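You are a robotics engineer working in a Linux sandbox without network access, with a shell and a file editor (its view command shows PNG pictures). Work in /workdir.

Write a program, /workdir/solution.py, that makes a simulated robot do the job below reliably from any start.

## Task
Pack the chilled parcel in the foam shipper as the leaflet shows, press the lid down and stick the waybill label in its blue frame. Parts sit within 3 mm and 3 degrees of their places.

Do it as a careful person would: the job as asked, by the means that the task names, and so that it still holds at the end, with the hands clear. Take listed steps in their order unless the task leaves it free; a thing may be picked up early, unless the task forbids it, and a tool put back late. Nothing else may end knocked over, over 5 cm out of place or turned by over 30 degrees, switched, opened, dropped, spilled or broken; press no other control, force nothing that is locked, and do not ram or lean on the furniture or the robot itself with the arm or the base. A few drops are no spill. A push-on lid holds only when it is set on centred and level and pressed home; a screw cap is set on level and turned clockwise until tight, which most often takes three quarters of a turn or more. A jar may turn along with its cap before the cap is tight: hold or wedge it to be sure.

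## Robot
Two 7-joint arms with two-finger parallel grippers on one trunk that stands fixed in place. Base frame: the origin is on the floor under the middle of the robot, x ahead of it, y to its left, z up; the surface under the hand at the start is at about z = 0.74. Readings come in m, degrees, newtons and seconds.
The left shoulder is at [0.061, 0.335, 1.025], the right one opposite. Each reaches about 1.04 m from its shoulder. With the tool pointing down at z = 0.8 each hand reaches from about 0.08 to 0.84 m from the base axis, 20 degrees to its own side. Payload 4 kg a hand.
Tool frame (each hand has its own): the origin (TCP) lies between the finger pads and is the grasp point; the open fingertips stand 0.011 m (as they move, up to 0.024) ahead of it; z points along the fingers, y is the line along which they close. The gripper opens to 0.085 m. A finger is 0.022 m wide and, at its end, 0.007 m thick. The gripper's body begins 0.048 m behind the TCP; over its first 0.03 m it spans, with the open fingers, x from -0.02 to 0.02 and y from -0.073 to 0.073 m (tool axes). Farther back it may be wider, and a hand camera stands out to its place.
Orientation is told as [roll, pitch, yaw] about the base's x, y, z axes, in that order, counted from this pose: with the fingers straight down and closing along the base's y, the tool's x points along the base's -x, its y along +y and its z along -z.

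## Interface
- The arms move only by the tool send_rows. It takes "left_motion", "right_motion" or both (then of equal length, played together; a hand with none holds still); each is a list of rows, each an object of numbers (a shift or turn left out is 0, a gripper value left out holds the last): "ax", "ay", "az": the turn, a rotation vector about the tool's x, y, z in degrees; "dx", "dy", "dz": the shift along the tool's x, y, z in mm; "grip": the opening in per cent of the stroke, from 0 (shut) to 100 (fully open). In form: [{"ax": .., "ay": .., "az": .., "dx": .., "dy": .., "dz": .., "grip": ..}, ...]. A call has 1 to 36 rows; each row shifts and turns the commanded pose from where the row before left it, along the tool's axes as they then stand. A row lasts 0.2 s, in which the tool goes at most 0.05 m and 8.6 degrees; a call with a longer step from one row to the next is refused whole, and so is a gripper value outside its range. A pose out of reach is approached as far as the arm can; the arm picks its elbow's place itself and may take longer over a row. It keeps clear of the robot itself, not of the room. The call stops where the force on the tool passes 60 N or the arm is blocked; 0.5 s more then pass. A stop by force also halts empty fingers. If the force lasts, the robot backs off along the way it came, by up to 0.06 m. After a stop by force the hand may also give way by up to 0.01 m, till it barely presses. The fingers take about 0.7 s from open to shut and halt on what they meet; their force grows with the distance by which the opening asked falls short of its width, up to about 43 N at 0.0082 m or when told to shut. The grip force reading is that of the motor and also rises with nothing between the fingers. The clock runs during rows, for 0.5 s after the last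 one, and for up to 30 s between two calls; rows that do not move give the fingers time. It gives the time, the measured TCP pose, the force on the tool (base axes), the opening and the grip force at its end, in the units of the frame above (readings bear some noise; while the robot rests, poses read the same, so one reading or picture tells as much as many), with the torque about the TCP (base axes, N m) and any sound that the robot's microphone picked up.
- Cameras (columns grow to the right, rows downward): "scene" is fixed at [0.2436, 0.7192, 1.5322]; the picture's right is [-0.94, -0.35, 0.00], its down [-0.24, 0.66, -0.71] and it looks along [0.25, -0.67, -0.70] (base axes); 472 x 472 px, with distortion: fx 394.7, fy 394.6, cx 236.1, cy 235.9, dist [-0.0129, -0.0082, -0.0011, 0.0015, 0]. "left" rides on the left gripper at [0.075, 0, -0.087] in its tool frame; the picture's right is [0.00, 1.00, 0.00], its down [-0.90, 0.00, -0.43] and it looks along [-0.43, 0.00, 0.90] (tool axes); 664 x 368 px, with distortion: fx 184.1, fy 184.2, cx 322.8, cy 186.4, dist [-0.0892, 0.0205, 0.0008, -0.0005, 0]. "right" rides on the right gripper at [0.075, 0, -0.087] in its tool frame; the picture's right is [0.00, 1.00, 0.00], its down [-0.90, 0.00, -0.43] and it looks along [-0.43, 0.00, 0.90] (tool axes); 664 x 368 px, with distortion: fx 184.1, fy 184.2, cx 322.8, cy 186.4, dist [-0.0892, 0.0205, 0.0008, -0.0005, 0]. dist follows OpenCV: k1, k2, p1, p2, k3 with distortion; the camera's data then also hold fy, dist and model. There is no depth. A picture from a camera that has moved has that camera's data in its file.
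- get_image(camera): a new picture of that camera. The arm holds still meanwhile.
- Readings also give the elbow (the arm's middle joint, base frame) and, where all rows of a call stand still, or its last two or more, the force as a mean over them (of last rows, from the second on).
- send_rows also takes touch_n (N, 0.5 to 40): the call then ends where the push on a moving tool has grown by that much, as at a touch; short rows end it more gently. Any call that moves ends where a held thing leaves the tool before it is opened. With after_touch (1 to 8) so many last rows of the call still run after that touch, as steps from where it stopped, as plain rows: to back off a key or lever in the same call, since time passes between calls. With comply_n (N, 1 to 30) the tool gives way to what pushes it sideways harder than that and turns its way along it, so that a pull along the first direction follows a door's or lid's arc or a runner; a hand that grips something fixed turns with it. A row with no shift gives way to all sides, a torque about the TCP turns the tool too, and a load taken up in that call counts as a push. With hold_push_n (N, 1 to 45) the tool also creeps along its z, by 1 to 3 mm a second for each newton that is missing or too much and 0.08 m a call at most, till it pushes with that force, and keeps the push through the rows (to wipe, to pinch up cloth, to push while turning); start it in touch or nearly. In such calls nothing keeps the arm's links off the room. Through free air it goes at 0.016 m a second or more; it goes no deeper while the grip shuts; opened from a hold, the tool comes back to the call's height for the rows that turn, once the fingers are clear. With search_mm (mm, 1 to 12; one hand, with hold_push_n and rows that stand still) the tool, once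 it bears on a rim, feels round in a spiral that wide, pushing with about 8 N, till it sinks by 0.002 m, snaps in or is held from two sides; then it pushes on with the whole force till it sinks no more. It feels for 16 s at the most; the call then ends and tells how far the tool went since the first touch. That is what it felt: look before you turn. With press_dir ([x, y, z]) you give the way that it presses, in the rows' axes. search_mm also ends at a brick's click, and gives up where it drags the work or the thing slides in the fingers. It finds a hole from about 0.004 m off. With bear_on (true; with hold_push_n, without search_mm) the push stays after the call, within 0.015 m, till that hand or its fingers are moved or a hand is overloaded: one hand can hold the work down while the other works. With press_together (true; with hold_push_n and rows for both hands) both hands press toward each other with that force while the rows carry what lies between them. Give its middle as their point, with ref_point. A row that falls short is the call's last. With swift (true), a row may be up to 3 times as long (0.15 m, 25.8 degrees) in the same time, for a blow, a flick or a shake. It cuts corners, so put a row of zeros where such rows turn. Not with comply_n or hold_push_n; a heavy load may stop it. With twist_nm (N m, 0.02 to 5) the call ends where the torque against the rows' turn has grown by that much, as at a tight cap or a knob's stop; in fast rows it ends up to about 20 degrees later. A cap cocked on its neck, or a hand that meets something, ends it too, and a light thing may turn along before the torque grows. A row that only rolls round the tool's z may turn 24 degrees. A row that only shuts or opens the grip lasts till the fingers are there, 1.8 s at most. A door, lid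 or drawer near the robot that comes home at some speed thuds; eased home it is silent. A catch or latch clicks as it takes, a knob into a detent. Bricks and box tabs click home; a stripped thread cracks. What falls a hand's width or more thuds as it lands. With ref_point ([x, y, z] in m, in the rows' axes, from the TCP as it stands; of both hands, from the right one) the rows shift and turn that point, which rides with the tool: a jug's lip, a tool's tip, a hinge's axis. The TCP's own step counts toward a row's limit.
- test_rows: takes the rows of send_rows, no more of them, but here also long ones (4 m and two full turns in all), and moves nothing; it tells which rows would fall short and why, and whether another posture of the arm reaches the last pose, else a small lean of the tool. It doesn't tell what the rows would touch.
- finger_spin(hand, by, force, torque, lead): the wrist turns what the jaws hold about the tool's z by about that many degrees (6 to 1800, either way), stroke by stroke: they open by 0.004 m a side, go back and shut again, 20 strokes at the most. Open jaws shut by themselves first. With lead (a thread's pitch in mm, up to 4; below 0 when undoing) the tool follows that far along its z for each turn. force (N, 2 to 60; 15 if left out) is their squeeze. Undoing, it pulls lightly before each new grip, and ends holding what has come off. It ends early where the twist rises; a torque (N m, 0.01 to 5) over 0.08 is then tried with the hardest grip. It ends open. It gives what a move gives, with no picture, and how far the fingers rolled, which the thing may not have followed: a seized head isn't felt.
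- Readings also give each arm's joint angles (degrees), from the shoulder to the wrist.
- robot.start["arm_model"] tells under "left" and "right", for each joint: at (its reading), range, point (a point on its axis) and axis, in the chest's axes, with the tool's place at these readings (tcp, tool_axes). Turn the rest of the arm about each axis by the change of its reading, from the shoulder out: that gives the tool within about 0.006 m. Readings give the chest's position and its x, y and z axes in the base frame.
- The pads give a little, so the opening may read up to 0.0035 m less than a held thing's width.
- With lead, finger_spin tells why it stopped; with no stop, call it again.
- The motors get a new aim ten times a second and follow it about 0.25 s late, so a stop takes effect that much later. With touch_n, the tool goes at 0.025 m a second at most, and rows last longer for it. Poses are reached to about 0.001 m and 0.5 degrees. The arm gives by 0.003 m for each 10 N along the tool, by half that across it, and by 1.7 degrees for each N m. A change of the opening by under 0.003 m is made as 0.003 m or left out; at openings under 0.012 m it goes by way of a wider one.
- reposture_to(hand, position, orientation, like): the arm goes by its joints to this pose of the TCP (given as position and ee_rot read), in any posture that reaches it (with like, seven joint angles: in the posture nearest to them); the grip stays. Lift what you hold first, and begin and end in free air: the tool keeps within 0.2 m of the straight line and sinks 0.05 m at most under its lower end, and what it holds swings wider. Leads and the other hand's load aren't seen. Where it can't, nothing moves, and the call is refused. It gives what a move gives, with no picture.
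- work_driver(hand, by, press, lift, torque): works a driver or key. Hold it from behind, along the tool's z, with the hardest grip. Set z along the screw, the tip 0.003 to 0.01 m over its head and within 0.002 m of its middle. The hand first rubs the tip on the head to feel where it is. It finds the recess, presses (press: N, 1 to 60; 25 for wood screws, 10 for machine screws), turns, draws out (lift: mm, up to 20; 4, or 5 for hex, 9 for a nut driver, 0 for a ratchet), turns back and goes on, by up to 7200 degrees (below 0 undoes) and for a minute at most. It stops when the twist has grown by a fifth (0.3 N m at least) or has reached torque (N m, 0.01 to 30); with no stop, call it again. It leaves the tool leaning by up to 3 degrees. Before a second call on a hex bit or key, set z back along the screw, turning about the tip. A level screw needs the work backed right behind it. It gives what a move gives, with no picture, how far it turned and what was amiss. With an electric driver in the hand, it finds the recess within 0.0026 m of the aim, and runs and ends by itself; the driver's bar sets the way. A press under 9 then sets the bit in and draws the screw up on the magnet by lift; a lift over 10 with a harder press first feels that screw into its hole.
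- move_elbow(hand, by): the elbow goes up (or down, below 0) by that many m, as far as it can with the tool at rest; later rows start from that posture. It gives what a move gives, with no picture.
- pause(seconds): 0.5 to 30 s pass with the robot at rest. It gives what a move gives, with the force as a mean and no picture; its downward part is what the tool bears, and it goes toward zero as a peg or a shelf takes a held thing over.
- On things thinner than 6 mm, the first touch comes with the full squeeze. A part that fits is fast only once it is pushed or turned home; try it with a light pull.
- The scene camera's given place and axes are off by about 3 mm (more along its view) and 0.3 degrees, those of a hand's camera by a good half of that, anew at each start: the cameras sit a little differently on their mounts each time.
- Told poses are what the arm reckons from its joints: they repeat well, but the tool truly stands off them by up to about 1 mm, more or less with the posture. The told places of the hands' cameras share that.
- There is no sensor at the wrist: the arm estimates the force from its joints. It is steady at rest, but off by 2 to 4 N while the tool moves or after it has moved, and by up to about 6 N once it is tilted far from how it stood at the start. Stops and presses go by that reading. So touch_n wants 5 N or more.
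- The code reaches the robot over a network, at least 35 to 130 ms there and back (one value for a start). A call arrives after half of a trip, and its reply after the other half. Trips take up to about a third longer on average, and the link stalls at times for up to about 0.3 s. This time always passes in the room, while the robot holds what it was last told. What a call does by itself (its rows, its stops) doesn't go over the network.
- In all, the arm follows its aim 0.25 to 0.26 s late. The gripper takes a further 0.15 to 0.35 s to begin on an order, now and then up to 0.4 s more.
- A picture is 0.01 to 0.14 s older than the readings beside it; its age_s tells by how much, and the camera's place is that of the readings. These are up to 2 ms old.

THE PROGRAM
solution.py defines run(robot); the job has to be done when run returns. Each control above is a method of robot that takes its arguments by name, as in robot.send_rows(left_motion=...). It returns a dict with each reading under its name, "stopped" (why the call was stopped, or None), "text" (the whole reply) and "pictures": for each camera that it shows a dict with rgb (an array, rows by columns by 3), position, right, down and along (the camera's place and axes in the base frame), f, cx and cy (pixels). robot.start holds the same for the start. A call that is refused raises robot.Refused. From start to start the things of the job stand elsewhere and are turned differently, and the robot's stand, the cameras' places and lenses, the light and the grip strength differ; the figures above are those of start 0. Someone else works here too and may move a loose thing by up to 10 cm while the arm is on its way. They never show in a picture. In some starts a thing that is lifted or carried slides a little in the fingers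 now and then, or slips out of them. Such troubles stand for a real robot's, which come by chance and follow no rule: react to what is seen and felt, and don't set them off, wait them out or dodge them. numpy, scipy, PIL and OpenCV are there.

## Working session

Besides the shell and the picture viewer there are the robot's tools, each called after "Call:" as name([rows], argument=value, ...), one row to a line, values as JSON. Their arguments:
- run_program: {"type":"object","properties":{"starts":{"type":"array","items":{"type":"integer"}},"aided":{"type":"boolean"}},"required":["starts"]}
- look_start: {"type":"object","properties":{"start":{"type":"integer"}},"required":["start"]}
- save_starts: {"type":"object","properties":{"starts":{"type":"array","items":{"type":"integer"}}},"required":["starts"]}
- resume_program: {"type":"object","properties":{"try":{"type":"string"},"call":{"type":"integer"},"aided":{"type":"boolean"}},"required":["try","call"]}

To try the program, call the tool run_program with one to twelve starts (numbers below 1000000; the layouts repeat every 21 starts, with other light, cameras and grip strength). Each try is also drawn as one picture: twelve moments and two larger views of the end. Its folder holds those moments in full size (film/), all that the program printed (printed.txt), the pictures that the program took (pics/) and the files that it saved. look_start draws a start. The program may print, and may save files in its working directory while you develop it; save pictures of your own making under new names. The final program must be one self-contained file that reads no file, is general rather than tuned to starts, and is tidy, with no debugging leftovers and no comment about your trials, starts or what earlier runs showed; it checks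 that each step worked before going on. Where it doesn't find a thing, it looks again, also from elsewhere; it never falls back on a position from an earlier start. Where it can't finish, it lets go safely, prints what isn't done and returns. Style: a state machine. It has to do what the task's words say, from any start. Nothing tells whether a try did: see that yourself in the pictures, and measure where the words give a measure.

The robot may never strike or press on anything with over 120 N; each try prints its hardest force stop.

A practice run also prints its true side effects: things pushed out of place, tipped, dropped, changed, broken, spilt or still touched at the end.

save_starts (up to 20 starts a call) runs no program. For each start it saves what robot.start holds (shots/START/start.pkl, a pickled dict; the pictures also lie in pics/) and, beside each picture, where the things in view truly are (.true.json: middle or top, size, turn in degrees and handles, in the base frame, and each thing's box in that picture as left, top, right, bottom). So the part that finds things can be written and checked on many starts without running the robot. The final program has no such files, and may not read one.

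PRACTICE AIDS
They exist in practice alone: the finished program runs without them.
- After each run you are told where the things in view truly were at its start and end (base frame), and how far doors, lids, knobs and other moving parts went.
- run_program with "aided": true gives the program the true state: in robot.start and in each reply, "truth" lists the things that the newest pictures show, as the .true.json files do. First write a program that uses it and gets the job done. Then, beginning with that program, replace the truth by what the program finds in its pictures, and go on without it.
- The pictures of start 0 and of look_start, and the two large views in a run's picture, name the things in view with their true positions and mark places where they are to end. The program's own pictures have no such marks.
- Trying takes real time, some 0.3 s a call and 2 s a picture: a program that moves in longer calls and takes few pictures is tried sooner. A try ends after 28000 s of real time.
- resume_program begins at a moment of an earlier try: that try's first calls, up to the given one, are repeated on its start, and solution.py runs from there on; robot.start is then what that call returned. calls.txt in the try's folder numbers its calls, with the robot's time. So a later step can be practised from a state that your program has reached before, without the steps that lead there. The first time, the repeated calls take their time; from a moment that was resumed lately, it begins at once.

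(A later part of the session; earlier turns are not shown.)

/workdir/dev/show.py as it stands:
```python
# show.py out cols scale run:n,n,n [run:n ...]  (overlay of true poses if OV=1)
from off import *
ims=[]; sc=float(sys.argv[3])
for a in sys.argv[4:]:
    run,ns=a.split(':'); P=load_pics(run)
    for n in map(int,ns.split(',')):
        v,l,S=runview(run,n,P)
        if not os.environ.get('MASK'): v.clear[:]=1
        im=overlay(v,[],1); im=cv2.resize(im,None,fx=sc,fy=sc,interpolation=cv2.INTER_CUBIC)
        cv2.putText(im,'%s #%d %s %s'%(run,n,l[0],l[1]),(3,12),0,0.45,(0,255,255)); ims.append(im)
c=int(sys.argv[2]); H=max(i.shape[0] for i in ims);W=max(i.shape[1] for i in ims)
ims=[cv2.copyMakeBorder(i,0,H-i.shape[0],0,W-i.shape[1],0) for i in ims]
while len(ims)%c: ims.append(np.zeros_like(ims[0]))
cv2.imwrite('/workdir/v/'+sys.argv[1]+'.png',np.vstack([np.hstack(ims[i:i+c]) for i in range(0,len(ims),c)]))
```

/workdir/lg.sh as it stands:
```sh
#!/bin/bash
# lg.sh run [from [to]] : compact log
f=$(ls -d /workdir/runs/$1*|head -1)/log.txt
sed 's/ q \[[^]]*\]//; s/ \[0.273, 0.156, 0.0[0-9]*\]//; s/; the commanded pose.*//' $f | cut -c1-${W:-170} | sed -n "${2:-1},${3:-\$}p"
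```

View /workdir/v/a.png

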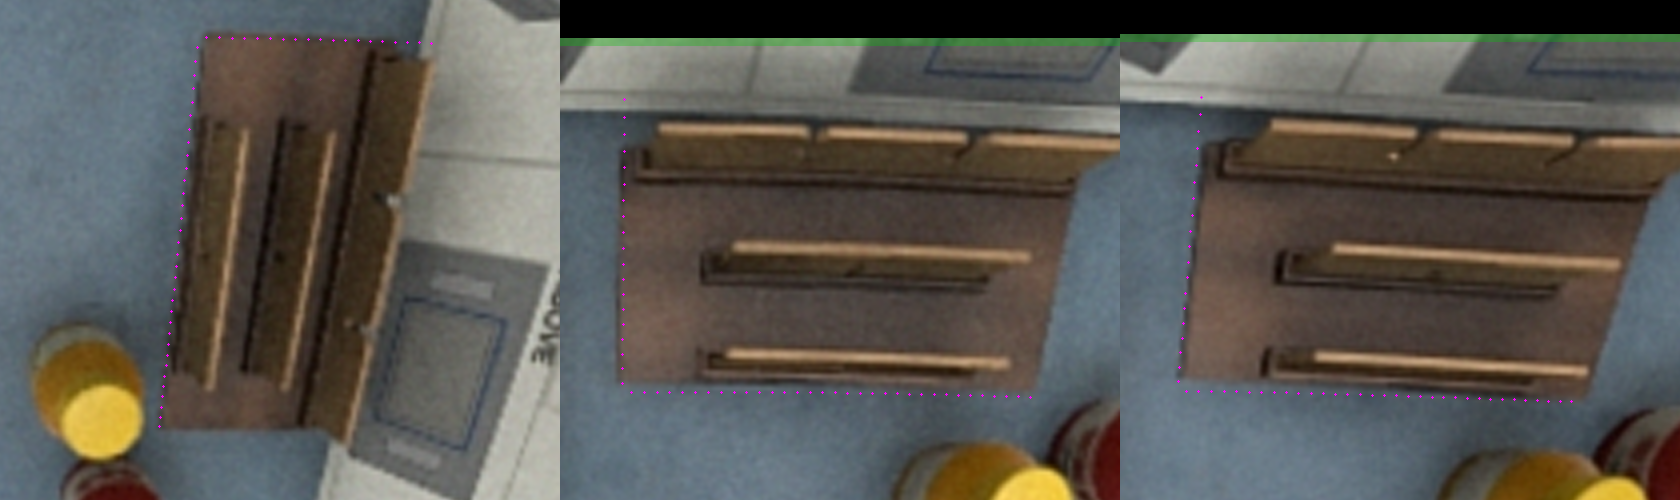

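```bash
cd /workdir && grep -n "setback" runs/025_start22/log.txt | cut -c1-100; n=$(grep -n "== approach.*lid" runs/025_start22/log.txt | head -1 | cut -d: -f1); W=200 ./lg.sh 025_start22 $n $((n+60))
```

```text
110:!! setback the left arm was stopped on its way
188:!! setback the honey bottle has slipped out
225:!! setback the honey bottle doesn't go in
238:!! setback the honey bottle doesn't go in
546:!! setback the lid isn't seated
591:!! setback the lid isn't seated
611:!! setback the lid isn't where it was
631:!! setback the lid isn't where it was
694:!! setback the lid isn't seated
704:!! setback the lid isn't where it was
724:!! setback the lid isn't where it was
744:!! setback the lid isn't where it was
764:!! setback the lid isn't where it was
784:!! setback the lid isn't where it was
804:!! setback the lid isn't where it was
== approach #340 t492.6 lid left pitch 0 lean 0 depth 17 cost 0
  #342 t497.7 send_ l n21 [0.4905, 0.3897, 0.8536] F [-1.0, 0.1, 3.3] w 0.0849 0.0 
  #343 pic left | true-believed base [0.4, -0.3, 0.0] yaw -0.4 tilt 0 | shipper [0.2, 0.4] -0.0
== take #343 t497.7 
  #344 t499.0 send_ l n2 [0.4899, 0.3901, 0.8405] F [0.5, 0.3, 2.5] w 0.0849 0.1 
  #345 t500.8 send_ l n6 [0.4904, 0.3902, 0.8176] F [1.3, 0.6, 1.1] w 0.0849 0.0 
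  #346 t501.8 send_ l n2 [0.4893, 0.3898, 0.8188] F [2.1, -0.1, 0.5] w 0.0849 0.0 
  #347 t503.7 send_ l n1 [0.4903, 0.3901, 0.8217] F [2.0, 0.4, 4.7] w 0.0521 26.8 
  #348 t504.7 send_ l n2 [0.49, 0.39, 0.823] F [1.0, 0.1, 7.8] w 0.0425 28.3 
  #349 t506.7 send_ l n4 [0.4897, 0.39, 0.8392] F [0.6, -0.4, -1.5] w 0.0412 30.1 
== carry #349 t506.7 
  #351 t509.9 send_ l n12 [0.5456, 0.1172, 0.9367] F [0.1, 2.5, 0.0] w 0.0412 30.1 
  #352 pic left | true-believed tool [-0.1, -0.2, 0.7] yaw -0.1 tilt 0 | shipper [0.2, 0.4] -0.0
     fit[check_hold] share 1.00 n44 shift [-4.4, -0.4, -3.7] turn 3.5
     fit[check_hold] share 1.00 n44 shift [-4.5, -0.4, -3.8] turn 3.5
     fit[check_hold] share 0.61 n46 shift [3.0, -0.3, 5.1] turn 0.6
     fit[sight_shipper] share 0.65 n81 shift [0.1, -0.1, 0.0] turn 0.2
== set_lid #352 t509.9 
  #353 t511.9 send_ l n6 [0.5425, -0.0236, 0.9372] F [1.0, 1.6, -0.7] w 0.0412 30.1 
  #354 t513.3 send_ l n4 [0.5443, -0.0215, 0.9251] F [1.3, 0.6, 5.0] w 0.0412 29.6 
  #355 t514.3 send_ l n2 [0.5435, -0.0208, 0.9245] F [1.7, 1.8, 5.7] w 0.0412 29.9 
  #356 t515.3 send_ l n2 [0.5435, -0.0213, 0.9241] F [1.5, 2.8, 5.7] w 0.0412 29.4 
  #357 t516.7 send_ l n4 [0.5436, -0.0208, 0.9175] F [1.5, 3.3, 6.5] w 0.0412 29.8 
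== let_go #357 t516.7 
  #358 t519.1 send_ l n1 [0.5433, -0.0201, 0.9178] F [1.3, 0.8, 1.8] w 0.0853 0.0 
  #359 t520.7 send_ l n5 [0.5435, -0.0216, 0.9265] F [0.0, -0.4, 0.3] w 0.0853 0.1 
  #360 t521.5 send_ l n1 [0.5434, -0.0216, 0.9264] F [0.1, -0.3, 0.3] w 0.0853 0.1 
== inspect_lid #360 t521.5 
  #361 t523.4 send_ l n6 [0.4112, -0.0217, 0.9475] F [0.7, 0.2, 2.4] w 0.0853 0.1 
  #362 pic left | true-believed box [-1.0, 3.6, 5.0] yaw -0.2 tilt 4 | shipper [0.1, -0.4] -0.2
     fit[inspect_lid] share 0.95 n269 shift [-1.4, 1.5, 3.9] turn 4.1
!! setback the lid isn't seated
== recover #362 t523.4 
  #363 t524.3 send_ l n1 [0.4116, -0.0217, 0.9472] F [0.7, 0.1, 2.3] w 0.0853 0.0 
  #364 t525.3 send_ l n2 [0.4115, -0.0216, 0.9681] F [0.5, 1.6, -0.1] w 0.0853 0.0 
  #365 t526.1 send_ l n1 [0.4114, -0.0216, 0.9679] F [0.5, 1.8, -0.1] w 0.0853 0.0 
     truth foam lid [0.441, -0.017, 0.836] yaw -1.0 tilt 4 [0.794, 0.879]
  #366 pic scene | true-believed base [0.5, 2.1, 1.1] yaw 0.5 tilt 4 | shipper [0.1, -0.4] -0.2
== seek #366 t526.1 
  #368 t527.8 send_ l n4 [0.3212, -0.0238, 1.0005] F [1.8, 2.4, 0.4] w 0.0853 0.1 
     truth foam lid [0.441, -0.017, 0.836] yaw -1.0 tilt 4 [0.794, 0.879]
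  #369 pic left | true-believed base [0.5, 2.1, 1.1] yaw 0.5 tilt 4 | shipper [0.1, -0.4] -0.2
  #371 t531.6 send_ l n13 [0.4359, 0.1015, 0.9999] F [-1.8, -0.7, 1.1] w 0.0853 0.1 
     truth foam lid [0.441, -0.017, 0.836] yaw -1.0 tilt 4 [0.794, 0.879]
  #372 pic left | true-believed base [0.5, 2.1, 1.1] yaw 0.5 tilt 4 | shipper [0.1, -0.4] -0.2
     fit[locate] share 0.71 n624 shift [1.0, 2.7, 0.0] turn 0.1
== choose #372 t531.6 
== approach #372 t531.6 lid left pitch 0 lean 0 depth 17 cost 0
  #374 t535.5 send_ l n15 [0.5422, -0.0193, 0.9119] F [1.9, 2.1, 0.5] w 0.0853 0.2 
  #375 pic left | true-believed base [-0.5, -0.7, 1.1] yaw 0.4 tilt 4 | shipper [0.1, -0.4] -0.2
     fit[locate] share 0.78 n142 shift [-1.0, 0.3, 0.0] turn 1.1
== take #375 t535.5 
  #376 t536.6 send_ l n2 [0.5416, -0.0206, 0.8991] F [2.2, 0.6, 1.0] w 0.0853 0.0 
  #377 t538.4 send_ l n6 [0.5411, -0.0206, 0.8767] F [2.1, 1.0, 2.0] w 0.0853 0.1 
  #378 t540.4 send_ l n1 [0.5416, -0.0209, 0.8772] F [1.4, 0.1, 1.7] w 0.0701 32.6 
  #379 t541.4 send_ l n2 [0.5415, -0.0209, 0.8774] F [1.3, 0.3, 2.1] w 0.0701 32.7 
  #380 t542.8 send_ l n4 [0.5413, -0.0208, 0.8974] F [2.1, 2.3, -0.6] w 0.0701 32.8 
== carry #380 t542.8 
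  #382 t544.9 send_ l n7 [0.5455, 0.1187, 0.9345] F [1.1, 2.8, 0.7] w 0.0701 32.5 
  #383 pic left | true-believed tool [0.7, 1.5, -4.0] yaw 0.0 tilt 3 | shipper [0.1, -0.4] -0.2
     fit[check_hold] share 0.75 n71 shift [-2.4, 2.4, -5.4] turn 2.8
```

```bash
cd /workdir && for s in 32 40; do grep -n "setback" runs/025_start$s/log.txt | cut -c1-100 | head -5; n=$(grep -n "== approach.*lid" runs/025_start$s/log.txt | head -1 | cut -d: -f1); W=200 ./lg.sh 025_start$s $n $((n+45)); done
```

```text
435:!! setback the shipper isn't in sight
460:!! setback it met something above its place
519:!! setback the lid isn't seated
== approach #268 t412.1 lid left pitch 0 lean 0 depth 17 cost 0
  #270 t413.9 send_ l n5 [0.5347, 0.186, 0.8546] F [0.1, 0.4, 2.0] w 0.0848 0.0 
  #271 pic left | true-believed base [0.2, -0.2, 0.0] yaw -0.1 tilt 0 | shipper [0.1, -0.5] -0.2
== take #271 t413.9 
  #272 t415.4 send_ l n2 [0.5347, 0.1861, 0.8413] F [-0.1, 0.4, 2.5] w 0.0848 0.1 
  #273 t417.2 send_ l n6 [0.5351, 0.186, 0.8194] F [0.8, 0.0, 2.2] w 0.0848 0.1 
  #274 t419.2 send_ l n1 [0.5352, 0.1859, 0.8225] F [-1.8, 0.9, 7.6] w 0.0549 17.1 
  #275 t420.2 send_ l n2 [0.5355, 0.1859, 0.8236] F [-2.7, 1.0, 9.9] w 0.0481 19.1 
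  #276 t422.1 send_ l n4 [0.5349, 0.1862, 0.8394] F [-0.1, 0.1, 1.2] w 0.0439 18.9 
== carry #276 t422.1 
  #278 t426.1 send_ l n16 [0.4346, 0.0373, 0.938] F [0.8, 1.3, 0.4] w 0.0439 18.1 
  #279 pic left | true-believed tool [1.5, -0.2, 1.0] yaw 0.1 tilt 0 | shipper [0.1, -0.5] -0.2
     fit[check_hold] share 0.86 n127 shift [3.1, 0.2, -4.1] turn 0.3
     fit[check_hold] share 0.81 n127 shift [3.8, 0.3, -4.9] turn 1.1
     fit[check_hold] share 0.01 n142 shift [0.9, 0.0, 15.8] turn 0.5
     fit[sight_shipper] share 0.51 n100 shift [-0.5, -0.4, 0.0] turn 0.1
== seek_shipper #279 t426.1 
  #281 t428.0 send_ l n5 [0.5616, 0.0631, 0.9998] F [-0.2, 0.6, 0.6] w 0.0439 18.3 
  #282 pic left | true-believed tool [1.2, -0.1, 0.8] yaw -0.1 tilt 0 | shipper [0.1, -0.5] -0.2
  #284 t431.5 send_ l n13 [0.4609, -0.0724, 0.9989] F [-0.4, 0.1, 1.1] w 0.0439 18.6 
  #285 pic left | true-believed tool [1.0, -0.1, 0.5] yaw -0.2 tilt 0 | shipper [0.1, -0.5] -0.2
!! setback the shipper isn't in sight
== recover #285 t431.5 
  #286 t432.8 send_ l n2 [0.4609, -0.0729, 1.0192] F [0.8, 0.8, 0.2] w 0.0439 18.5 
== carry #286 t432.8 
  #288 t436.2 send_ l n13 [0.4347, 0.0377, 0.9378] F [0.6, -0.7, 0.2] w 0.0439 18.7 
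  #289 pic left | true-believed tool [1.9, 0.5, 0.8] yaw -0.1 tilt 0 | shipper [0.1, -0.5] -0.2
     fit[check_hold] share 0.87 n128 shift [3.2, 0.4, -3.7] turn 0.3
     fit[check_hold] share 0.80 n128 shift [3.9, 0.4, -4.4] turn 1.1
     fit[check_hold] share 0.04 n157 shift [-12.8, -0.3, 35.2] turn 8.6
     fit[sight_shipper] share 0.51 n100 shift [-0.7, -0.3, 0.0] turn 0.1
== seek_shipper #289 t436.2 
  #291 t438.1 send_ l n5 [0.5619, 0.0638, 0.9997] F [-1.1, 0.5, 0.8] w 0.0439 19.2 
  #292 pic left | true-believed tool [1.8, 1.1, 0.7] yaw -0.4 tilt 0 | shipper [0.1, -0.5] -0.2
  #294 t441.8 send_ l n13 [0.4605, -0.0728, 0.9993] F [1.4, 0.5, -1.0] w 0.0439 18.0 
  #295 pic left | true-believed tool [0.3, 0.1, 1.1] yaw -0.4 tilt 0 | shipper [0.1, -0.5] -0.2
== carry #295 t441.8 
  #297 t447.9 send_ l n25 [0.6917, 0.0506, 0.9375] F [-0.3, 0.1, 0.9] w 0.0439 17.9 
  #298 pic left | true-believed tool [1.8, 0.1, 0.9] yaw -0.3 tilt 0 | shipper [-54.9, 54.6] 89.8
     fit[check_hold] share 0.79 n129 shift [3.2, 0.5, -3.9] turn 0.4
     fit[check_hold] share 0.55 n133 shift [1.4, -1.0, 0.4] turn 0.1
     fit[check_hold] share 0.79 n129 shift [4.3, 0.5, -4.5] turn 1.0
     fit[sight_shipper] share 0.58 n78 shift [-0.2, -0.5, 0.0] turn 1.0
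== set_lid #298 t447.9 
  #299 t449.7 send_ l n5 [0.6399, -0.0459, 0.9386] F [0.2, 0.8, 1.0] w 0.0439 18.4 
  #300 t451.2 send_ l n24 [0.65, -0.0532, 0.9353] F [0.9, 0.9, 1.5] w 0.0439 18.2 left hand out of reach, approached as far as the arm can: row 4 (row 4: joint 4 at its end (1 is at the shoulder); sho
436:!! setback the shipper isn't in sight
451:!! setback the shipper isn't in sight
466:!! setback the shipper isn't in sight
481:!! setback the shipper isn't in sight
496:!! setback the shipper isn't in sight
== approach #268 t393.0 lid left pitch 0 lean 0 depth 17 cost 0
  #270 t394.9 send_ l n6 [0.5642, 0.2216, 0.8543] F [0.6, 0.0, 0.3] w 0.0851 0.0 
  #271 pic left | true-believed base [0.5, 0.6, 0.0] yaw -0.5 tilt 0 | shipper [0.5, 0.6] -0.2
== take #271 t394.9 
  #272 t396.3 send_ l n2 [0.5646, 0.2211, 0.8416] F [-0.5, -0.3, -2.4] w 0.0851 0.1 
  #273 t398.1 send_ l n6 [0.5646, 0.2209, 0.8182] F [0.8, -0.1, -0.2] w 0.0851 0.0 
  #274 t399.1 send_ l n2 [0.5655, 0.2215, 0.8196] F [1.4, 0.2, -0.5] w 0.0851 0.0 
  #275 t400.9 send_ l n1 [0.5657, 0.2214, 0.8224] F [0.4, 1.5, 6.9] w 0.0508 23.0 
  #276 t401.9 send_ l n2 [0.5655, 0.2213, 0.8234] F [-0.3, 1.6, 7.5] w 0.0436 22.1 
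  #277 t403.3 send_ l n4 [0.5649, 0.2213, 0.8391] F [-0.7, 0.5, -1.9] w 0.0422 24.6 
== carry #277 t403.3 
  #279 t407.3 send_ l n17 [0.4865, 0.0773, 0.9392] F [1.2, 1.9, 0.1] w 0.0422 24.1 
  #280 pic left | true-believed tool [0.7, -0.0, 0.3] yaw -0.4 tilt 0 | shipper [0.5, 0.6] -0.2
     fit[check_hold] share 0.95 n131 shift [2.2, 0.5, -0.6] turn 0.6
     fit[check_hold] share 0.96 n131 shift [2.2, 0.5, -0.7] turn 0.6
     fit[check_hold] share 0.97 n131 shift [2.3, 0.5, -0.8] turn 0.7
     fit[sight_shipper] share 0.54 n100 shift [-0.4, -0.0, 0.0] turn 0.2
== seek_shipper #280 t407.3 
  #282 t408.8 send_ l n4 [0.6007, 0.0964, 1.0005] F [2.9, -0.5, -2.1] w 0.0422 24.3 
  #283 pic left | true-believed tool [0.4, 0.1, -0.1] yaw -0.4 tilt 0 | shipper [0.5, 0.6] -0.2
  #285 t412.1 send_ l n13 [0.5119, -0.0486, 1.0005] F [0.7, -0.4, 0.4] w 0.0422 24.4 
  #286 pic left | true-believed tool [2.1, -0.2, -0.1] yaw -0.1 tilt 0 | shipper [0.5, 0.6] -0.2
!! setback the shipper isn't in sight
== recover #286 t412.1 
  #287 t413.3 send_ l n2 [0.512, -0.0484, 1.0202] F [1.5, 2.8, -0.4] w 0.0422 24.5 
== carry #287 t413.3 
  #289 t416.8 send_ l n14 [0.4867, 0.0768, 0.9389] F [0.8, 1.6, -1.0] w 0.0422 24.7 
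  #290 pic left | true-believed tool [0.1, -0.1, 0.1] yaw -0.2 tilt 0 | shipper [0.5, 0.6] -0.2
     fit[check_hold] share 0.95 n131 shift [1.6, 0.4, -0.8] turn 0.5
     fit[check_hold] share 0.95 n131 shift [1.6, 0.4, -0.8] turn 0.5
     fit[check_hold] share 0.96 n134 shift [1.3, 0.4, -0.9] turn 0.8
     fit[sight_shipper] share 0.52 n100 shift [-0.2, -0.2, 0.0] turn 0.1
== seek_shipper #290 t416.8 
  #292 t418.3 send_ l n4 [0.601, 0.0958, 1.0001] F [-0.7, 0.1, -1.5] w 0.0422 24.5 
  #293 pic left | true-believed tool [0.8, 0.4, 0.3] yaw -0.3 tilt 0 | shipper [0.5, 0.6] -0.2
  #295 t421.6 send_ l n13 [0.5118, -0.0488, 1.0007] F [-0.3, 0.2, -4.0] w 0.0422 24.3 
  #296 pic left | true-believed tool [1.3, -0.2, 0.9] yaw -0.3 tilt 0 | shipper [0.5, 0.6] -0.2
!! setback the shipper isn't in sight
== recover #296 t421.6 
  #297 t422.8 send_ l n2 [0.5118, -0.0486, 1.0197] F [2.6, 0.6, -0.6] w 0.0422 24.1 
== carry #297 t422.8 
  #299 t426.3 send_ l n14 [0.4867, 0.0768, 0.9385] F [0.9, 1.5, -0.5] w 0.0422 24.1 
  #300 pic left | true-believed tool [0.1, -0.2, 0.7] yaw -0.1 tilt 0 | shipper [0.5, 0.6] -0.2
     fit[check_hold] share 0.95 n132 shift [1.8, 0.2, -0.6] turn 0.5
     fit[check_hold] share 0.95 n133 shift [1.8, 0.2, -0.6] turn 0.5
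     fit[check_hold] share 0.18 n133 shift [6.5, -1.2, 4.0] turn 3.9
```

```bash
cd /workdir && n=$(grep -n "== approach.*lid" runs/025_start22/log.txt | head -1 | cut -d: -f1); W=150 ./lg.sh 025_start22 $((n+60)) $((n+175)) | grep -v "send_.*w 0.085"; cd dev; MASK=1 python3 show.py a 2 1 025_start22:352,362 025_start32:279,282,285 025_start40:280
```

```text
     fit[check_hold] share 0.75 n71 shift [-2.4, 2.4, -5.4] turn 2.8
     fit[check_hold] share 0.66 n68 shift [-5.9, 0.5, -7.4] turn 5.3
     fit[check_hold] share 0.17 n70 shift [-1.8, 0.0, 12.0] turn 1.0
     fit[sight_shipper] share 0.67 n78 shift [-0.6, -0.5, 0.0] turn 0.1
== set_lid #383 t544.9 
  #384 t546.9 send_ l n6 [0.5438, -0.0228, 0.935] F [1.0, 1.2, 0.3] w 0.0701 32.4 
  #385 t548.5 send_ l n5 [0.5432, -0.0233, 0.9202] F [0.7, 2.3, 0.0] w 0.0701 32.6 
  #386 t552.5 send_ l n17 [0.544, -0.023, 0.8773] F [0.9, 1.0, 6.7] w 0.0701 32.6 
== let_go #386 t552.5 
  #387 t554.3 send_ l n1 [0.5439, -0.0228, 0.8773] F [1.3, 1.3, 1.3] w 0.0849 0.0 
  #388 t555.9 send_ l n5 [0.5439, -0.0233, 0.9244] F [-0.5, 1.6, 1.0] w 0.0849 0.0 
  #389 t556.8 send_ l n1 [0.5438, -0.0234, 0.9243] F [-0.6, 1.7, 1.3] w 0.0849 0.1 
== inspect_lid #389 t556.8 
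  #390 t558.5 send_ l n6 [0.4111, -0.0202, 0.9505] F [1.1, 1.7, 0.2] w 0.0849 0.1 
  #391 pic left | true-believed box [1.7, 1.1, 6.0] yaw -0.1 tilt 3 | shipper [0.7, 0.1] -0.1
     fit[inspect_lid] share 0.94 n261 shift [0.3, -1.2, 3.0] turn 3.3
!! setback the lid isn't seated
== recover #391 t558.5 
  #392 t559.6 send_ l n1 [0.4115, -0.0202, 0.9503] F [1.0, 1.8, 0.0] w 0.0849 0.0 
  #393 t560.6 send_ l n2 [0.4114, -0.0195, 0.9706] F [1.9, 1.6, 0.5] w 0.0849 0.0 
  #394 t561.4 send_ l n1 [0.4114, -0.0195, 0.9703] F [2.0, 1.5, 0.2] w 0.0849 0.0 
     truth foam lid [0.443, -0.02, 0.837] yaw -1.0 tilt 3 [0.795, 0.879]
  #395 pic scene | true-believed base [1.4, 2.2, 3.0] yaw 0.0 tilt 3 | shipper [0.7, 0.1] -0.1
== seek #395 t561.4 
  #397 t563.1 send_ l n4 [0.3219, -0.0256, 1.0] F [0.9, 1.9, -0.1] w 0.0849 0.1 
     truth foam lid [0.443, -0.02, 0.837] yaw -1.0 tilt 3 [0.795, 0.879]
  #398 pic left | true-believed base [1.4, 2.2, 3.0] yaw 0.0 tilt 3 | shipper [0.7, 0.1] -0.1
  #400 t566.9 send_ l n13 [0.437, 0.0987, 1.0002] F [1.4, 0.3, 1.2] w 0.0849 0.1 
     truth foam lid [0.443, -0.02, 0.837] yaw -1.0 tilt 3 [0.795, 0.879]
  #401 pic left | true-believed base [1.4, 2.2, 3.0] yaw 0.0 tilt 3 | shipper [0.7, 0.1] -0.1
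     fit[locate] share 0.67 n624 shift [1.2, 2.1, 0.0] turn 0.1
== choose #401 t566.9 
== approach #401 t566.9 lid left pitch 0 lean 0 depth 17 cost 0
  #403 t570.8 send_ l n15 [0.543, -0.0226, 0.9115] F [1.2, 1.1, 0.8] w 0.0849 0.0 
  #404 pic left | true-believed base [0.3, 0.2, 3.0] yaw 0.1 tilt 3 | shipper [0.7, 0.1] -0.1
     fit[locate] share 0.51 n141 shift [-1.6, 1.3, 0.0] turn 0.8
!! setback the lid isn't where it was
== recover #404 t570.8 
  #405 t571.7 send_ l n1 [0.543, -0.0223, 0.9116] F [1.0, 1.2, 0.8] w 0.0849 0.1 
  #406 t572.9 send_ l n3 [0.5435, -0.0221, 0.95] F [3.0, 1.5, 1.3] w 0.0849 0.0 
  #407 t573.7 send_ l n1 [0.5434, -0.0222, 0.9497] F [3.0, 1.7, 1.2] w 0.0849 0.0 
     truth foam lid [0.443, -0.02, 0.837] yaw -1.0 tilt 3 [0.795, 0.879]
  #408 pic scene | true-believed base [0.3, 0.2, 3.0] yaw 0.1 tilt 3 | shipper [0.7, 0.1] -0.1
== seek #408 t573.7 
  #410 t575.8 send_ l n6 [0.3228, -0.0239, 1.0008] F [0.7, 1.0, 0.2] w 0.0849 0.0 
     truth foam lid [0.443, -0.02, 0.837] yaw -1.0 tilt 3 [0.795, 0.879]
  #411 pic left | true-believed base [0.3, 0.2, 3.0] yaw 0.1 tilt 3 | shipper [0.7, 0.1] -0.1
  #413 t579.6 send_ l n13 [0.4375, 0.1002, 1.0003] F [2.4, 1.0, -0.2] w 0.0849 0.1 
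     truth foam lid [0.443, -0.02, 0.837] yaw -1.0 tilt 3 [0.795, 0.879]
  #414 pic left | true-believed base [0.3, 0.2, 3.0] yaw 0.1 tilt 3 | shipper [0.7, 0.1] -0.1
     fit[locate] share 0.71 n624 shift [-0.1, 0.0, 0.0] turn 0.0
== choose #414 t579.6 
== approach #414 t579.6 lid left pitch 0 lean 0 depth 17 cost 0
  #416 t583.4 send_ l n15 [0.5429, -0.022, 0.9112] F [0.7, 0.4, 0.0] w 0.0849 0.1 
  #417 pic left | true-believed base [0.3, 0.1, 3.0] yaw 0.1 tilt 3 | shipper [0.7, 0.1] -0.1
     fit[locate] share 0.53 n141 shift [-1.3, 1.5, 0.0] turn 0.8
!! setback the lid isn't where it was
== recover #417 t583.4 
  #418 t584.4 send_ l n1 [0.543, -0.022, 0.9114] F [0.4, 0.5, 0.0] w 0.0849 0.0 
  #419 t585.6 send_ l n3 [0.5435, -0.0221, 0.9502] F [1.9, 1.9, -0.4] w 0.0849 0.1 
  #420 t586.4 send_ l n1 [0.5435, -0.0221, 0.95] F [1.7, 1.8, -0.4] w 0.0849 0.1 
     truth foam lid [0.443, -0.02, 0.837] yaw -1.0 tilt 3 [0.795, 0.879]
  #421 pic scene | true-believed base [0.3, 0.1, 3.0] yaw 0.1 tilt 3 | shipper [0.7, 0.1] -0.1
== seek #421 t586.4 
  #423 t588.4 send_ l n6 [0.3224, -0.0238, 1.0007] F [0.8, 1.6, -1.6] w 0.0849 0.2 
     truth foam lid [0.443, -0.02, 0.837] yaw -1.0 tilt 3 [0.795, 0.879]
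  #424 pic left | true-believed base [0.3, 0.1, 3.0] yaw 0.1 tilt 3 | shipper [0.7, 0.1] -0.1
  #426 t592.3 send_ l n13 [0.4374, 0.1008, 1.0009] F [0.5, 0.1, 0.7] w 0.0849 0.2 
     truth foam lid [0.443, -0.02, 0.837] yaw -1.0 tilt 3 [0.795, 0.879]
  #427 pic left | true-believed base [0.3, 0.1, 3.0] yaw 0.1 tilt 3 | shipper [0.7, 0.1] -0.1
     fit[locate] share 0.72 n624 shift [0.1, 0.0, 0.0] turn 0.1
== choose #427 t592.3 
== approach #427 t592.3 lid left pitch 0 lean 0 depth 17 cost 0
  #429 t596.3 send_ l n15 [0.5426, -0.0219, 0.9116] F [0.8, 2.6, 2.1] w 0.0849 0.1 
  #430 pic left | true-believed base [0.2, 0.1, 3.0] yaw 0.1 tilt 3 | shipper [0.7, 0.1] -0.1
     fit[locate] share 0.55 n139 shift [-1.7, 1.5, 0.0] turn 0.8
== take #430 t596.3 
  #431 t597.4 send_ l n2 [0.5417, -0.0217, 0.8987] F [0.7, 2.3, 2.5] w 0.0849 0.0 
  #432 t599.2 send_ l n6 [0.5412, -0.0218, 0.876] F [0.1, 0.5, 2.7] w 0.0849 0.1 
  #433 t600.2 send_ l n2 [0.5413, -0.0219, 0.8765] F [0.2, 0.5, 2.7] w 0.0849 0.1 
  #434 t602.0 send_ l n1 [0.5419, -0.022, 0.8768] F [0.0, 1.8, 2.9] w 0.0704 33.0 
  #435 t603.0 send_ l n2 [0.542, -0.0218, 0.8768] F [0.2, 1.9, 2.9] w 0.0704 32.9 
  #436 t604.5 send_ l n4 [0.542, -0.0219, 0.8964] F [-0.3, 0.6, -0.3] w 0.0704 33.0 
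== carry #436 t604.5 
  #438 t606.7 send_ l n7 [0.5455, 0.1191, 0.9362] F [0.6, 1.4, 0.2] w 0.0704 32.6 
  #439 pic left | true-believed tool [0.9, 1.5, -5.3] yaw 0.4 tilt 2 | shipper [0.7, 0.1] -0.1
     fit[check_hold] share 0.96 n69 shift [-2.4, 1.2, -8.9] turn 3.1
     fit[check_hold] share 0.31 n70 shift [3.3, -0.5, 1.1] turn 0.2
     fit[check_hold] share 0.21 n71 shift [-2.5, 0.0, 10.7] turn 1.4
     fit[sight_shipper] share 0.61 n80 shift [-1.4, 1.0, 0.0] turn 0.2
== set_lid #439 t606.7 
  #440 t608.7 send_ l n6 [0.5436, -0.022, 0.9371] F [1.2, 1.6, 1.9] w 0.0704 32.5 
  #441 t610.3 send_ l n5 [0.5441, -0.0223, 0.9216] F [0.8, -0.2, 2.0] w 0.0704 32.7 
  #442 t614.3 send_ l n17 [0.544, -0.0223, 0.8765] F [0.0, 2.1, 3.8] w 0.0704 32.7 
== let_go #442 t614.3 
  #443 t615.5 send_ l n1 [0.5438, -0.0222, 0.8752] F [1.1, 1.3, 1.6] w 0.0849 0.0 
  #445 t618.0 send_ l n1 [0.5436, -0.022, 0.9291] F [1.4, 0.4, 1.0] w 0.0849 0.1 
== inspect_lid #445 t618.0 
  #446 t619.8 send_ l n6 [0.409, -0.0187, 0.9513] F [1.6, 0.8, 0.6] w 0.0849 0.0 
  #447 pic left | true-believed box [4.3, -0.9, 7.0] yaw 0.0 tilt 3 | shipper [2.1, -0.9] 0.0
     fit[inspect_lid] share 0.93 n263 shift [1.9, -3.1, -1.3] turn 2.6
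     fit[sight_shipper] share 0.74 n261 shift [1.8, -1.3, 0.0] turn 0.2
== choose #447 t619.8 
== press_lid #447 t619.8 
  #449 t621.9 send_ l n3 [0.4402, -0.0206, 0.905] F [1.7, 0.7, 1.2] w 0.0 23.4 
  #450 t623.7 send_ l n6 [0.4415, -0.0215, 0.8792] F [0.7, 2.5, 3.9] w 0.0 23.6 
  #451 t626.3 send_ l n10 [0.4432, -0.0227, 0.8725] F [-4.3, 8.0, 34.5] w 0.0 23.3 
  #452 t627.7 send_ l n4 [0.4413, -0.0208, 0.8883] F [0.5, 1.7, -0.7] w 0.0 24.0 
  #453 t629.3 send_ l n5 [0.5187, -0.0231, 0.878] F [0.6, 1.7, 4.2] w 0.0 24.1 
  #454 t631.9 send_ l n10 [0.5183, -0.0247, 0.8636] F [-1.2, 2.0, 16.1] w 0.0 22.6 
  #455 t633.5 send_ l n5 [0.5173, -0.0228, 0.8993] F [0.3, 2.4, 0.4] w 0.0 23.6 
  #456 t635.8 send_ l n8 [0.366, -0.021, 0.8753] F [1.2, 1.4, 1.6] w 0.0 23.3 
  #457 t638.4 send_ l n10 [0.3662, -0.0227, 0.8632] F [-1.1, 3.4, 17.0] w 0.0 23.4 
  #458 t640.0 send_ l n5 [0.3656, -0.0215, 0.9002] F [-0.3, 1.5, -0.7] w 0.0 23.3 
== inspect_lid #458 t640.0 
```

View /workdir/v/a.png

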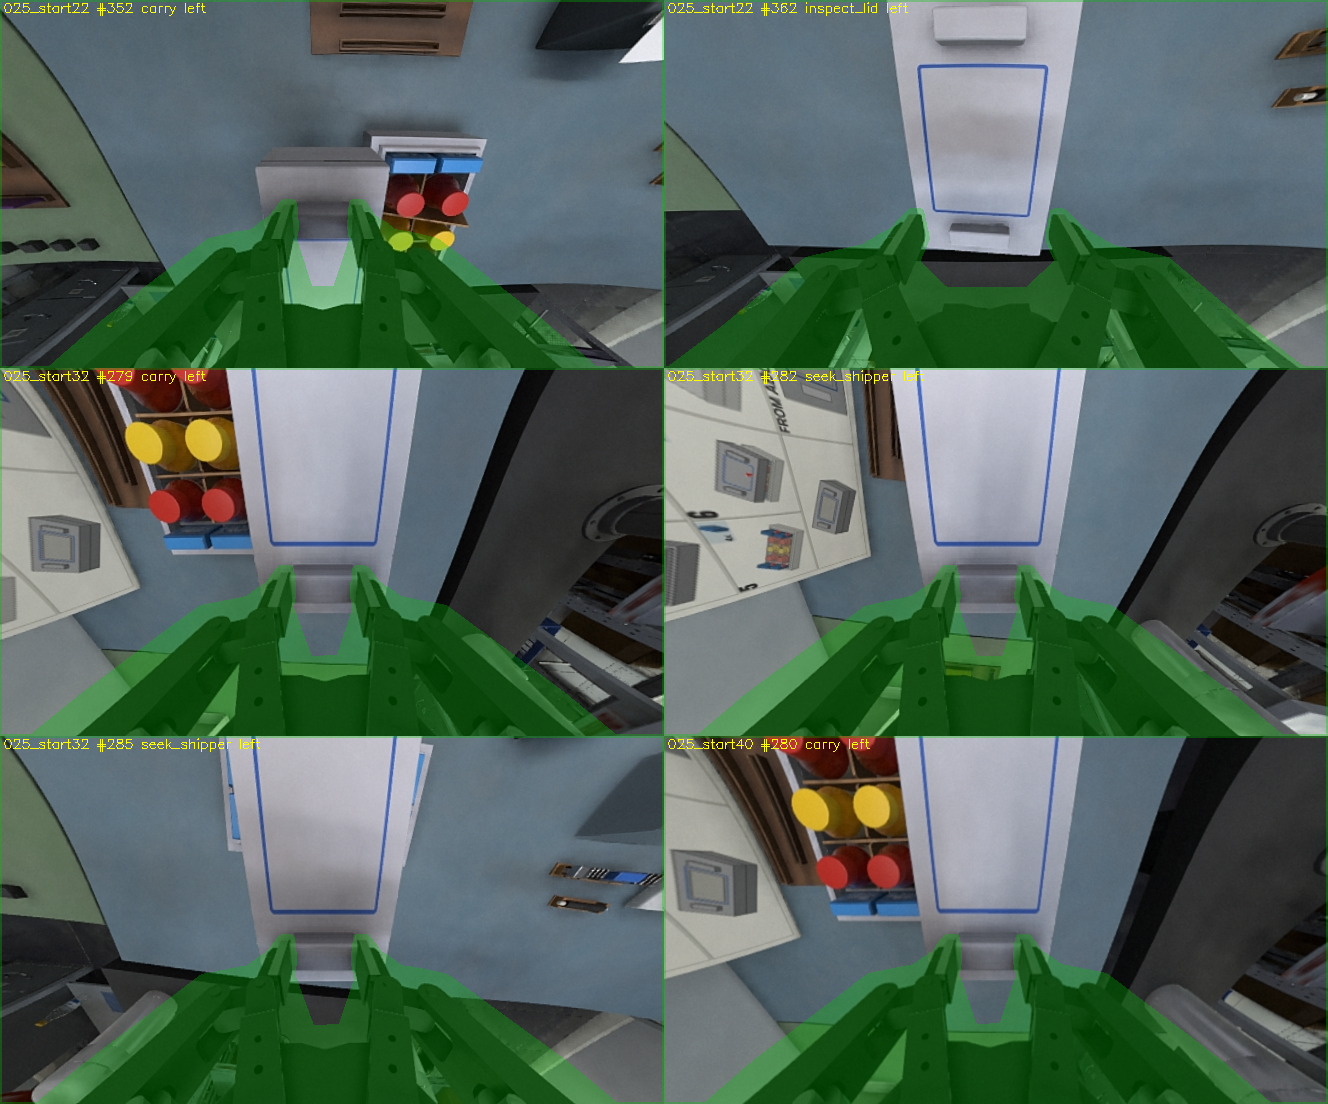

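```bash
cd /workdir && for i in 1 2 3 4 5 6; do echo "--- x$i"; cut -c1-260 dev/x$i.py | head -30; done; echo; cut -c1-220 dev/xlib.py dev/xlib2.py dev/r1.py
```

```text
--- x1
RESUME=(snap_path('009_start3',257),'choose')
def HOOK(job,spy):
    job.choose(); plan=job.plan; arm=plan.arm; obs=job.arms[1]; room=job.room
    job.approach(); job.take(); job.carry()
    obs.travel(Pose((0.381,-0.07,0.905),hand_axes(270,-45)),room)
    def see(tag):
        dlog(tag); obs.look(); tr(spy,'foam lid','foam shipper')
    put=plan.put(room); entry=put.raised(0.014)
    arm.line(entry.at_height(arm.aim.p[2])); arm.line(entry,0.005,touch_n=8); arm.settle(entry); see('entry')
    arm.line(put.raised(-0.008),0.002,touch_n=8); see('touch')
    for w in (0.018,0.024,0.036):
        arm.grip(w); see('open %s'%w)
    arm.line(arm.aim.raised(0.01)); see('up')
    arm.line(arm.aim.raised(0.02)); see('up')
--- x2
RESUME=(snap_path('009_start3',257),'choose')
def HOOK(job,spy):
    job.choose(); plan=job.plan; arm=plan.arm; room=job.room
    job.approach(); lid=plan.thing
    def see(tag):
        dlog(tag); arm.look(); tr(spy,'foam lid')
    def trial(pick,w,back):
        arm.grip(w); arm.follow([arm.aim]*4); 
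        arm.line(arm.aim.raised(0.02),0.007); arm.follow([arm.aim]*3); see('held %.4f'%w); dlog('     torque',arm.reading('ft_torque'))
        arm.line(arm.aim.raised(-0.02),0.007); arm.grip(back)
    pick=plan.pick(); arm.line(pick,0.01)
    for w in (0.0195,0.0185,0.0175): trial(pick,w,0.036)
    arm.line(pick.raised(0.04),opening=FULL_OPENING)
    plan.grasp=Grasp(LID,0.07,0.085,0.085,LID_TOP+0.001,180,0,-HANDLE_AT)
    plan.grasp=min([Grasp(LID,0.07,0.085,0.085,LID_TOP+0.001,s,0,x) for s in (0,180) for x in (-HANDLE_AT,HANDLE_AT)],key=lambda g:(lid.pose@g.tool).p[0]-0.01*(lid.pose@g.tool).R[0,0])
    plan.in_hand=plan.grasp.tool.inv()
    arm.travel(plan.pick().raised(0.04),room); job.locate(lid,arm.look())
    pick=plan.pick(); arm.line(pick,0.01); see('open')
    for w in (0.0695,0.0685,0.067,0.065,0.0): trial(pick,w,0.085)
--- x3
RESUME=(snap_path('009_start3',257),'choose')
def HOOK(job,spy):
    job.choose(); plan=job.plan; arm=plan.arm; room=job.room
    job.approach(); lid=plan.thing
    def see(tag):
        dlog(tag); arm.look(); tr(spy,'foam lid')
    def trial(w):
        job.locate(lid,arm.look())
        pick=plan.pick(); arm.line(pick,0.01); arm.settle(pick)
        arm.grip(w); arm.follow([arm.aim]*4); see('gripped %.4f'%w)
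        arm.line(pick.raised(0.04),0.006); arm.follow([arm.aim]*3); see('held %.4f'%w)
        arm.line(pick,0.007); arm.grip(0.036); arm.line(pick.raised(0.035))
    for w in (0.0245,0.0232,0.0224,0.0217,0.021,0.0203): trial(w)
--- x4
RESUME=(snap_path('009_start3',257),'choose')
FREE6=freedoms(("shift",(1,0,0),0.005),("shift",(0,1,0),0.005),("shift",UP,0.008),("turn",UP,3),("turn",(1,0,0),3),("turn",(0,1,0),3))
def HOOK(job,spy):
    job.choose(); plan=job.plan; arm=plan.arm; obs=job.arms[1]; room=job.room
    job.approach(); lid=plan.thing
    def see(tag):
        dlog(tag); obs.look(); tr(spy,'foam lid','foam shipper')
    pick=plan.pick(); arm.line(pick,0.01); arm.settle(pick); arm.grip(0.0205); plan.note_hold(arm.pose)
    arm.line(pick.raised(0.04),0.006)
    job.carry(); tr(spy,'foam lid')
    obs.travel(Pose((0.44,-0.09,0.905),hand_axes(270,-45)),room)
    target=plan.target(room); s=np.sign(plan.grasp.tool.p[0])
    hinge=Pose((s*(SHIPPER_HALF[0]-0.008),0,0))
    tipped=target@hinge@Pose((s*0.0015,0,0.003),turn((0,s,0),10))@hinge.inv()
    put=tipped@plan.in_hand.inv()
    arm.line(put.at_height(arm.aim.p[2])); see('above')
    entry=put.raised(0.012)
    arm.line(entry,0.005); put=put.moved(arm.settle(entry).p-entry.p); see('entry')
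    arm.line(put,0.003); see('put')
    arm.grip(0.036); arm.follow([arm.aim]*2); see('open')
    arm.line(arm.aim.moved(-0.04*arm.aim.R[:,2]),0.01); see('up')
    arm.line(Pose(target.p-0.03*pick.R[:,0],hand_axes(bearing(arm.aim.R[:,0]))).at_height(0.93),opening=FULL_OPENING)
    f=Fit(LID.shape,target,[arm.look()],FREE6,reaches=(8,4,2,2)); dlog(f.pose.p,f.pose.tilt)
    lid.pose=target
    top = target.at([0, 0, LID_TOP + tip_ahead(0)])
    press = Pose(top, arm.aim.R)
    arm.line(press.raised(0.025),opening=0); arm.settle(press.raised(0.025))
    arm.line(press.raised(-0.01), 0.003, touch_n=6); see('touch')
    for k in range(7):
        arm.line(arm.aim.raised(-0.002)); arm.aim=press.at_height(arm.aim.p[2]) if 0 else arm.aim; see('push')
--- x5
RESUME=(snap_path('009_start3',257),'choose')
FREE6=freedoms(("shift",(1,0,0),0.005),("shift",(0,1,0),0.005),("shift",UP,0.008),("turn",UP,3),("turn",(1,0,0),3),("turn",(0,1,0),3))
def HOOK(job,spy):
    job.choose(); plan=job.plan; arm=plan.arm; obs=job.arms[1]; room=job.room
    job.approach(); lid=plan.thing
    def see(tag):
        dlog(tag); obs.look(); tr(spy,'foam lid','foam shipper')
    def own(tag):
        dlog(tag); v=arm.look(); tr(spy,'foam lid','foam shipper'); return v
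    obs.reposture(Pose((0.44,-0.09,0.905),hand_axes(270,-45)))
    for rep in range(3):
        pick=plan.pick(); arm.line(pick.raised(0.02)); arm.line(pick,0.01); arm.settle(pick); arm.grip(0); arm.follow([arm.aim]*2); plan.in_hand=plan.grasp.tool.inv(); plan.note_hold(arm.pose)
        arm.line(pick.raised(0.05),0.006)
        above = plan.put(room).raised(0.06); arm.travel(above,room,plan)
        view=own('above'); view.hide((arm.pose@plan.in_hand).at(LID.corners*[1,0.65,1])); job.sight_shipper(view)
        put=plan.put(room).raised(0.039); entry=put.raised(0.006)
        arm.line(entry,0.005); put=put.moved(arm.settle(entry).p-entry.p); see('entry')
        arm.line(put.raised([0.001,-0.001,0.004][rep]),0.003); see('put')
        arm.grip(FULL_OPENING); see('open'); arm.follow([arm.aim]*4); see('open')
        target=plan.target(room)
        arm.line(Pose(target.p-0.03*pick.R[:,0],hand_axes(bearing(arm.aim.R[:,0]))).at_height(0.95),opening=FULL_OPENING)
        f=Fit(LID.shape,target,[own('over')],FREE6,reaches=(8,4,2,2)); dlog(f.pose.p,f.pose.tilt)
        lid.pose=Pose.flat(*f.pose.p[:2],target.p[2]+0.003,f.pose.yaw)
        if rep==2: break
    top = target.at([0, 0, LID_TOP + tip_ahead(0)])
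    press = Pose(top, arm.aim.R)
    arm.line(press.raised(0.025),opening=0); arm.settle(press.raised(0.025))
    arm.line(press.raised(-0.01), 0.003, touch_n=6); see('touch')
    for k in range(8):
        arm.line(arm.aim.raised(-0.003)); see('push')
--- x6
def HOOK(job,spy):
    seat(job,spy,(2,0,0)); room=job.room
    obs,arm=job.arms; label=room.one(LABEL); dlog('label',label.pose.p,label.pose.yaw)
    def see(tag):
        dlog(tag); obs.look(); tr(spy,'waybill label','label feeder')
    obs.travel(Pose((0.60,-0.10,0.95),hand_axes(130,-30)),room); see('before')
    axes=level_axes(45,10,-1); tip=np.array([-0.048,-0.028,0]); tool=label.pose@Pose(tip-tip_ahead(0)*axes[:,2],axes)
    for flip in (1,-1):
        a=level_axes(45,10,flip); t=label.pose@Pose(tip-tip_ahead(0)*a[:,2],a); dlog(flip,arm.kinematics.posture(t),room.gaps(t.at(hand_points(0.025)),label).min())
    back=tool.moved(-0.05*heading(45))
    arm.grip(0.025); arm.reposture(back.raised(0.1)); arm.line(back); arm.look(); see('back')
    arm.line(tool,0.008); arm.settle(tool); arm.look(); see('at')
    arm.grip(0); see('shut')
    arm.line(tool.raised(0.01),0.003); see('up10'); arm.look()
    arm.line(tool.raised(0.03),0.005); see('up30')
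    arm.line(tool.raised(0.07),0.01); see('up70'); arm.look(); job.link.robot.get_image(camera='scene')

import numpy as np, cv2, time, json, pickle
from scipy.spatial.transform import Rotation as Rot
R0=np.diag([-1.,1.,-1.])
def rot(yaw=0,pitch=0,roll=0):
    return Rot.from_euler('xyz',[roll,pitch,yaw],degrees=True).as_matrix()@R0
class X:
    def __init__(s,robot):
        s.r=robot; s.last=robot.start; s.n=0
    def pose(s,h):
        r=s.last[h+'_ee_rot']
        return np.array(s.last[h+'_position']),rot(r[2],r[1],r[0])
    def rows(s,h,p,R,step=0.04,ang=8,grip=None,start=None):
        p0,Rc=start or s.pose(h)
        p=np.array(p,float)
        rv=Rot.from_matrix(Rc.T@R).as_rotvec(degrees=True)
        n=int(max(1,np.ceil(np.linalg.norm(p-p0)/step),np.ceil(np.linalg.norm(rv)/ang)))
        out=[]
        for i in range(n):
            d=Rc.T@(p-p0)/n*1000
            row=dict(dx=d[0],dy=d[1],dz=d[2],ax=rv[0]/n,ay=rv[1]/n,az=rv[2]/n)
            if grip is not None: row['grip']=grip
            out.append({k:float(v) for k,v in row.items()})
            Rc=Rc@Rot.from_rotvec(rv/n,degrees=True).as_matrix()
        return out
    def go(s,h,p,R=None,step=0.04,grip=None,tail=1,**kw):
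        if R is None: R=s.pose(h)[1]
        rows=s.rows(h,p,R,step=step,grip=grip)+[{}]*tail
        for i in range(0,len(rows),36):
            s.last=s.r.send_rows(**{h+'_motion':rows[i:i+36]},**kw)
            if s.last['stopped']: break
        s.rep(h,p)
        return s.last
    def rep(s,h,p=None):
        L=s.last
        e='' if p is None else 'err %s'%np.round((np.array(L[h+'_position'])-p)*1000,1)
        print('t%.1f'%L['clock'],h,L[h+'_position'],L[h+'_ee_rot'],e,'F',L[h+'_contact_force'],'w',L[h+'_gripper_width'],L[h+'_grasp_force'],'stop',L['stopped'])
    def grip(s,h,w):
        s.last=s.r.send_rows(**{h+'_motion':[{'grip':float(w/0.085*100)}]})
        s.rep(h)
    def pic(s,c):
        r=s.r.get_image(camera=c)
        return r
    def things(s,name):
        return [t for t in s.r.start['truth'] if t['name']==name]
RESUME=(snap_path('009_start3',257),'choose')
FREE6=freedoms(("shift",(1,0,0),0.005),("shift",(0,1,0),0.005),("shift",UP,0.008),("turn",UP,3),("turn",(1,0,0),3),("turn",(0,1,0),3))
def seat(job,spy,off=(0,0,0),dz=0.001):
    job.choose(); plan=job.plan; arm=plan.arm; room=job.room
    job.approach(); lid=plan.thing
    pick=plan.pick(); arm.line(pick.raised(0.02)); arm.line(pick,0.01); arm.settle(pick); arm.grip(0); arm.follow([arm.aim]*2); plan.note_hold(arm.pose)
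    arm.line(pick.raised(0.05),0.006)
    target=plan.target(room); put=(target@Pose.flat(off[0]/1000,off[1]/1000,0.039,off[2]))@plan.in_hand.inv()
    entry=put.raised(0.006); arm.travel(put.raised(0.02),room,plan)
    arm.line(entry,0.005); put=put.moved(arm.settle(entry).p-entry.p)
    arm.line(put.raised(dz),0.003); arm.look(); tr(spy,'foam lid','foam shipper')
    arm.grip(FULL_OPENING); arm.follow([arm.aim]*2)
    arm.line(Pose(target.p-0.03*pick.R[:,0],hand_axes(bearing(arm.aim.R[:,0]))).at_height(0.95))
    f=Fit(LID.shape,target,[arm.look()],FREE6,reaches=(8,4,2,2)); tr(spy,'foam lid','foam shipper')
    lid.pose=Pose.flat(*f.pose.p[:2],target.p[2],f.pose.yaw); lid.place=plan.place
def level_axes(az,pitch,flip):
    z=heading(az)*np.cos(np.radians(pitch))-UP*np.sin(np.radians(pitch)); x=heading(az+90*flip)
    return np.column_stack([x,np.cross(z,x),z])
def pinch(job,spy,arm,pitch=15,flip=1):
    room=job.room; label=room.one(LABEL)
    axes=level_axes(0,pitch,flip); tip=np.array([-0.047,0,0]); tool=label.pose@Pose(tip-tip_ahead(0)*axes[:,2],axes)
    back=tool.moved(-0.03*label.pose.R[:,0])
    arm.grip(0.025); arm.reposture(holder(label.pose,-0.07,0,0.06,40,flip)); arm.line(back); arm.line(tool,0.008); arm.settle(tool); arm.grip(0)
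    return tool
def holder(frame,a,b,h,pitch,flip=1):
    axes=level_axes(0,pitch,flip); return frame@Pose(np.array([a,b,h])-tip_ahead(0)*axes[:,2],axes)
RESUME=(snap_path('009_start3',257),'choose')
MOST_SETBACKS=1
```

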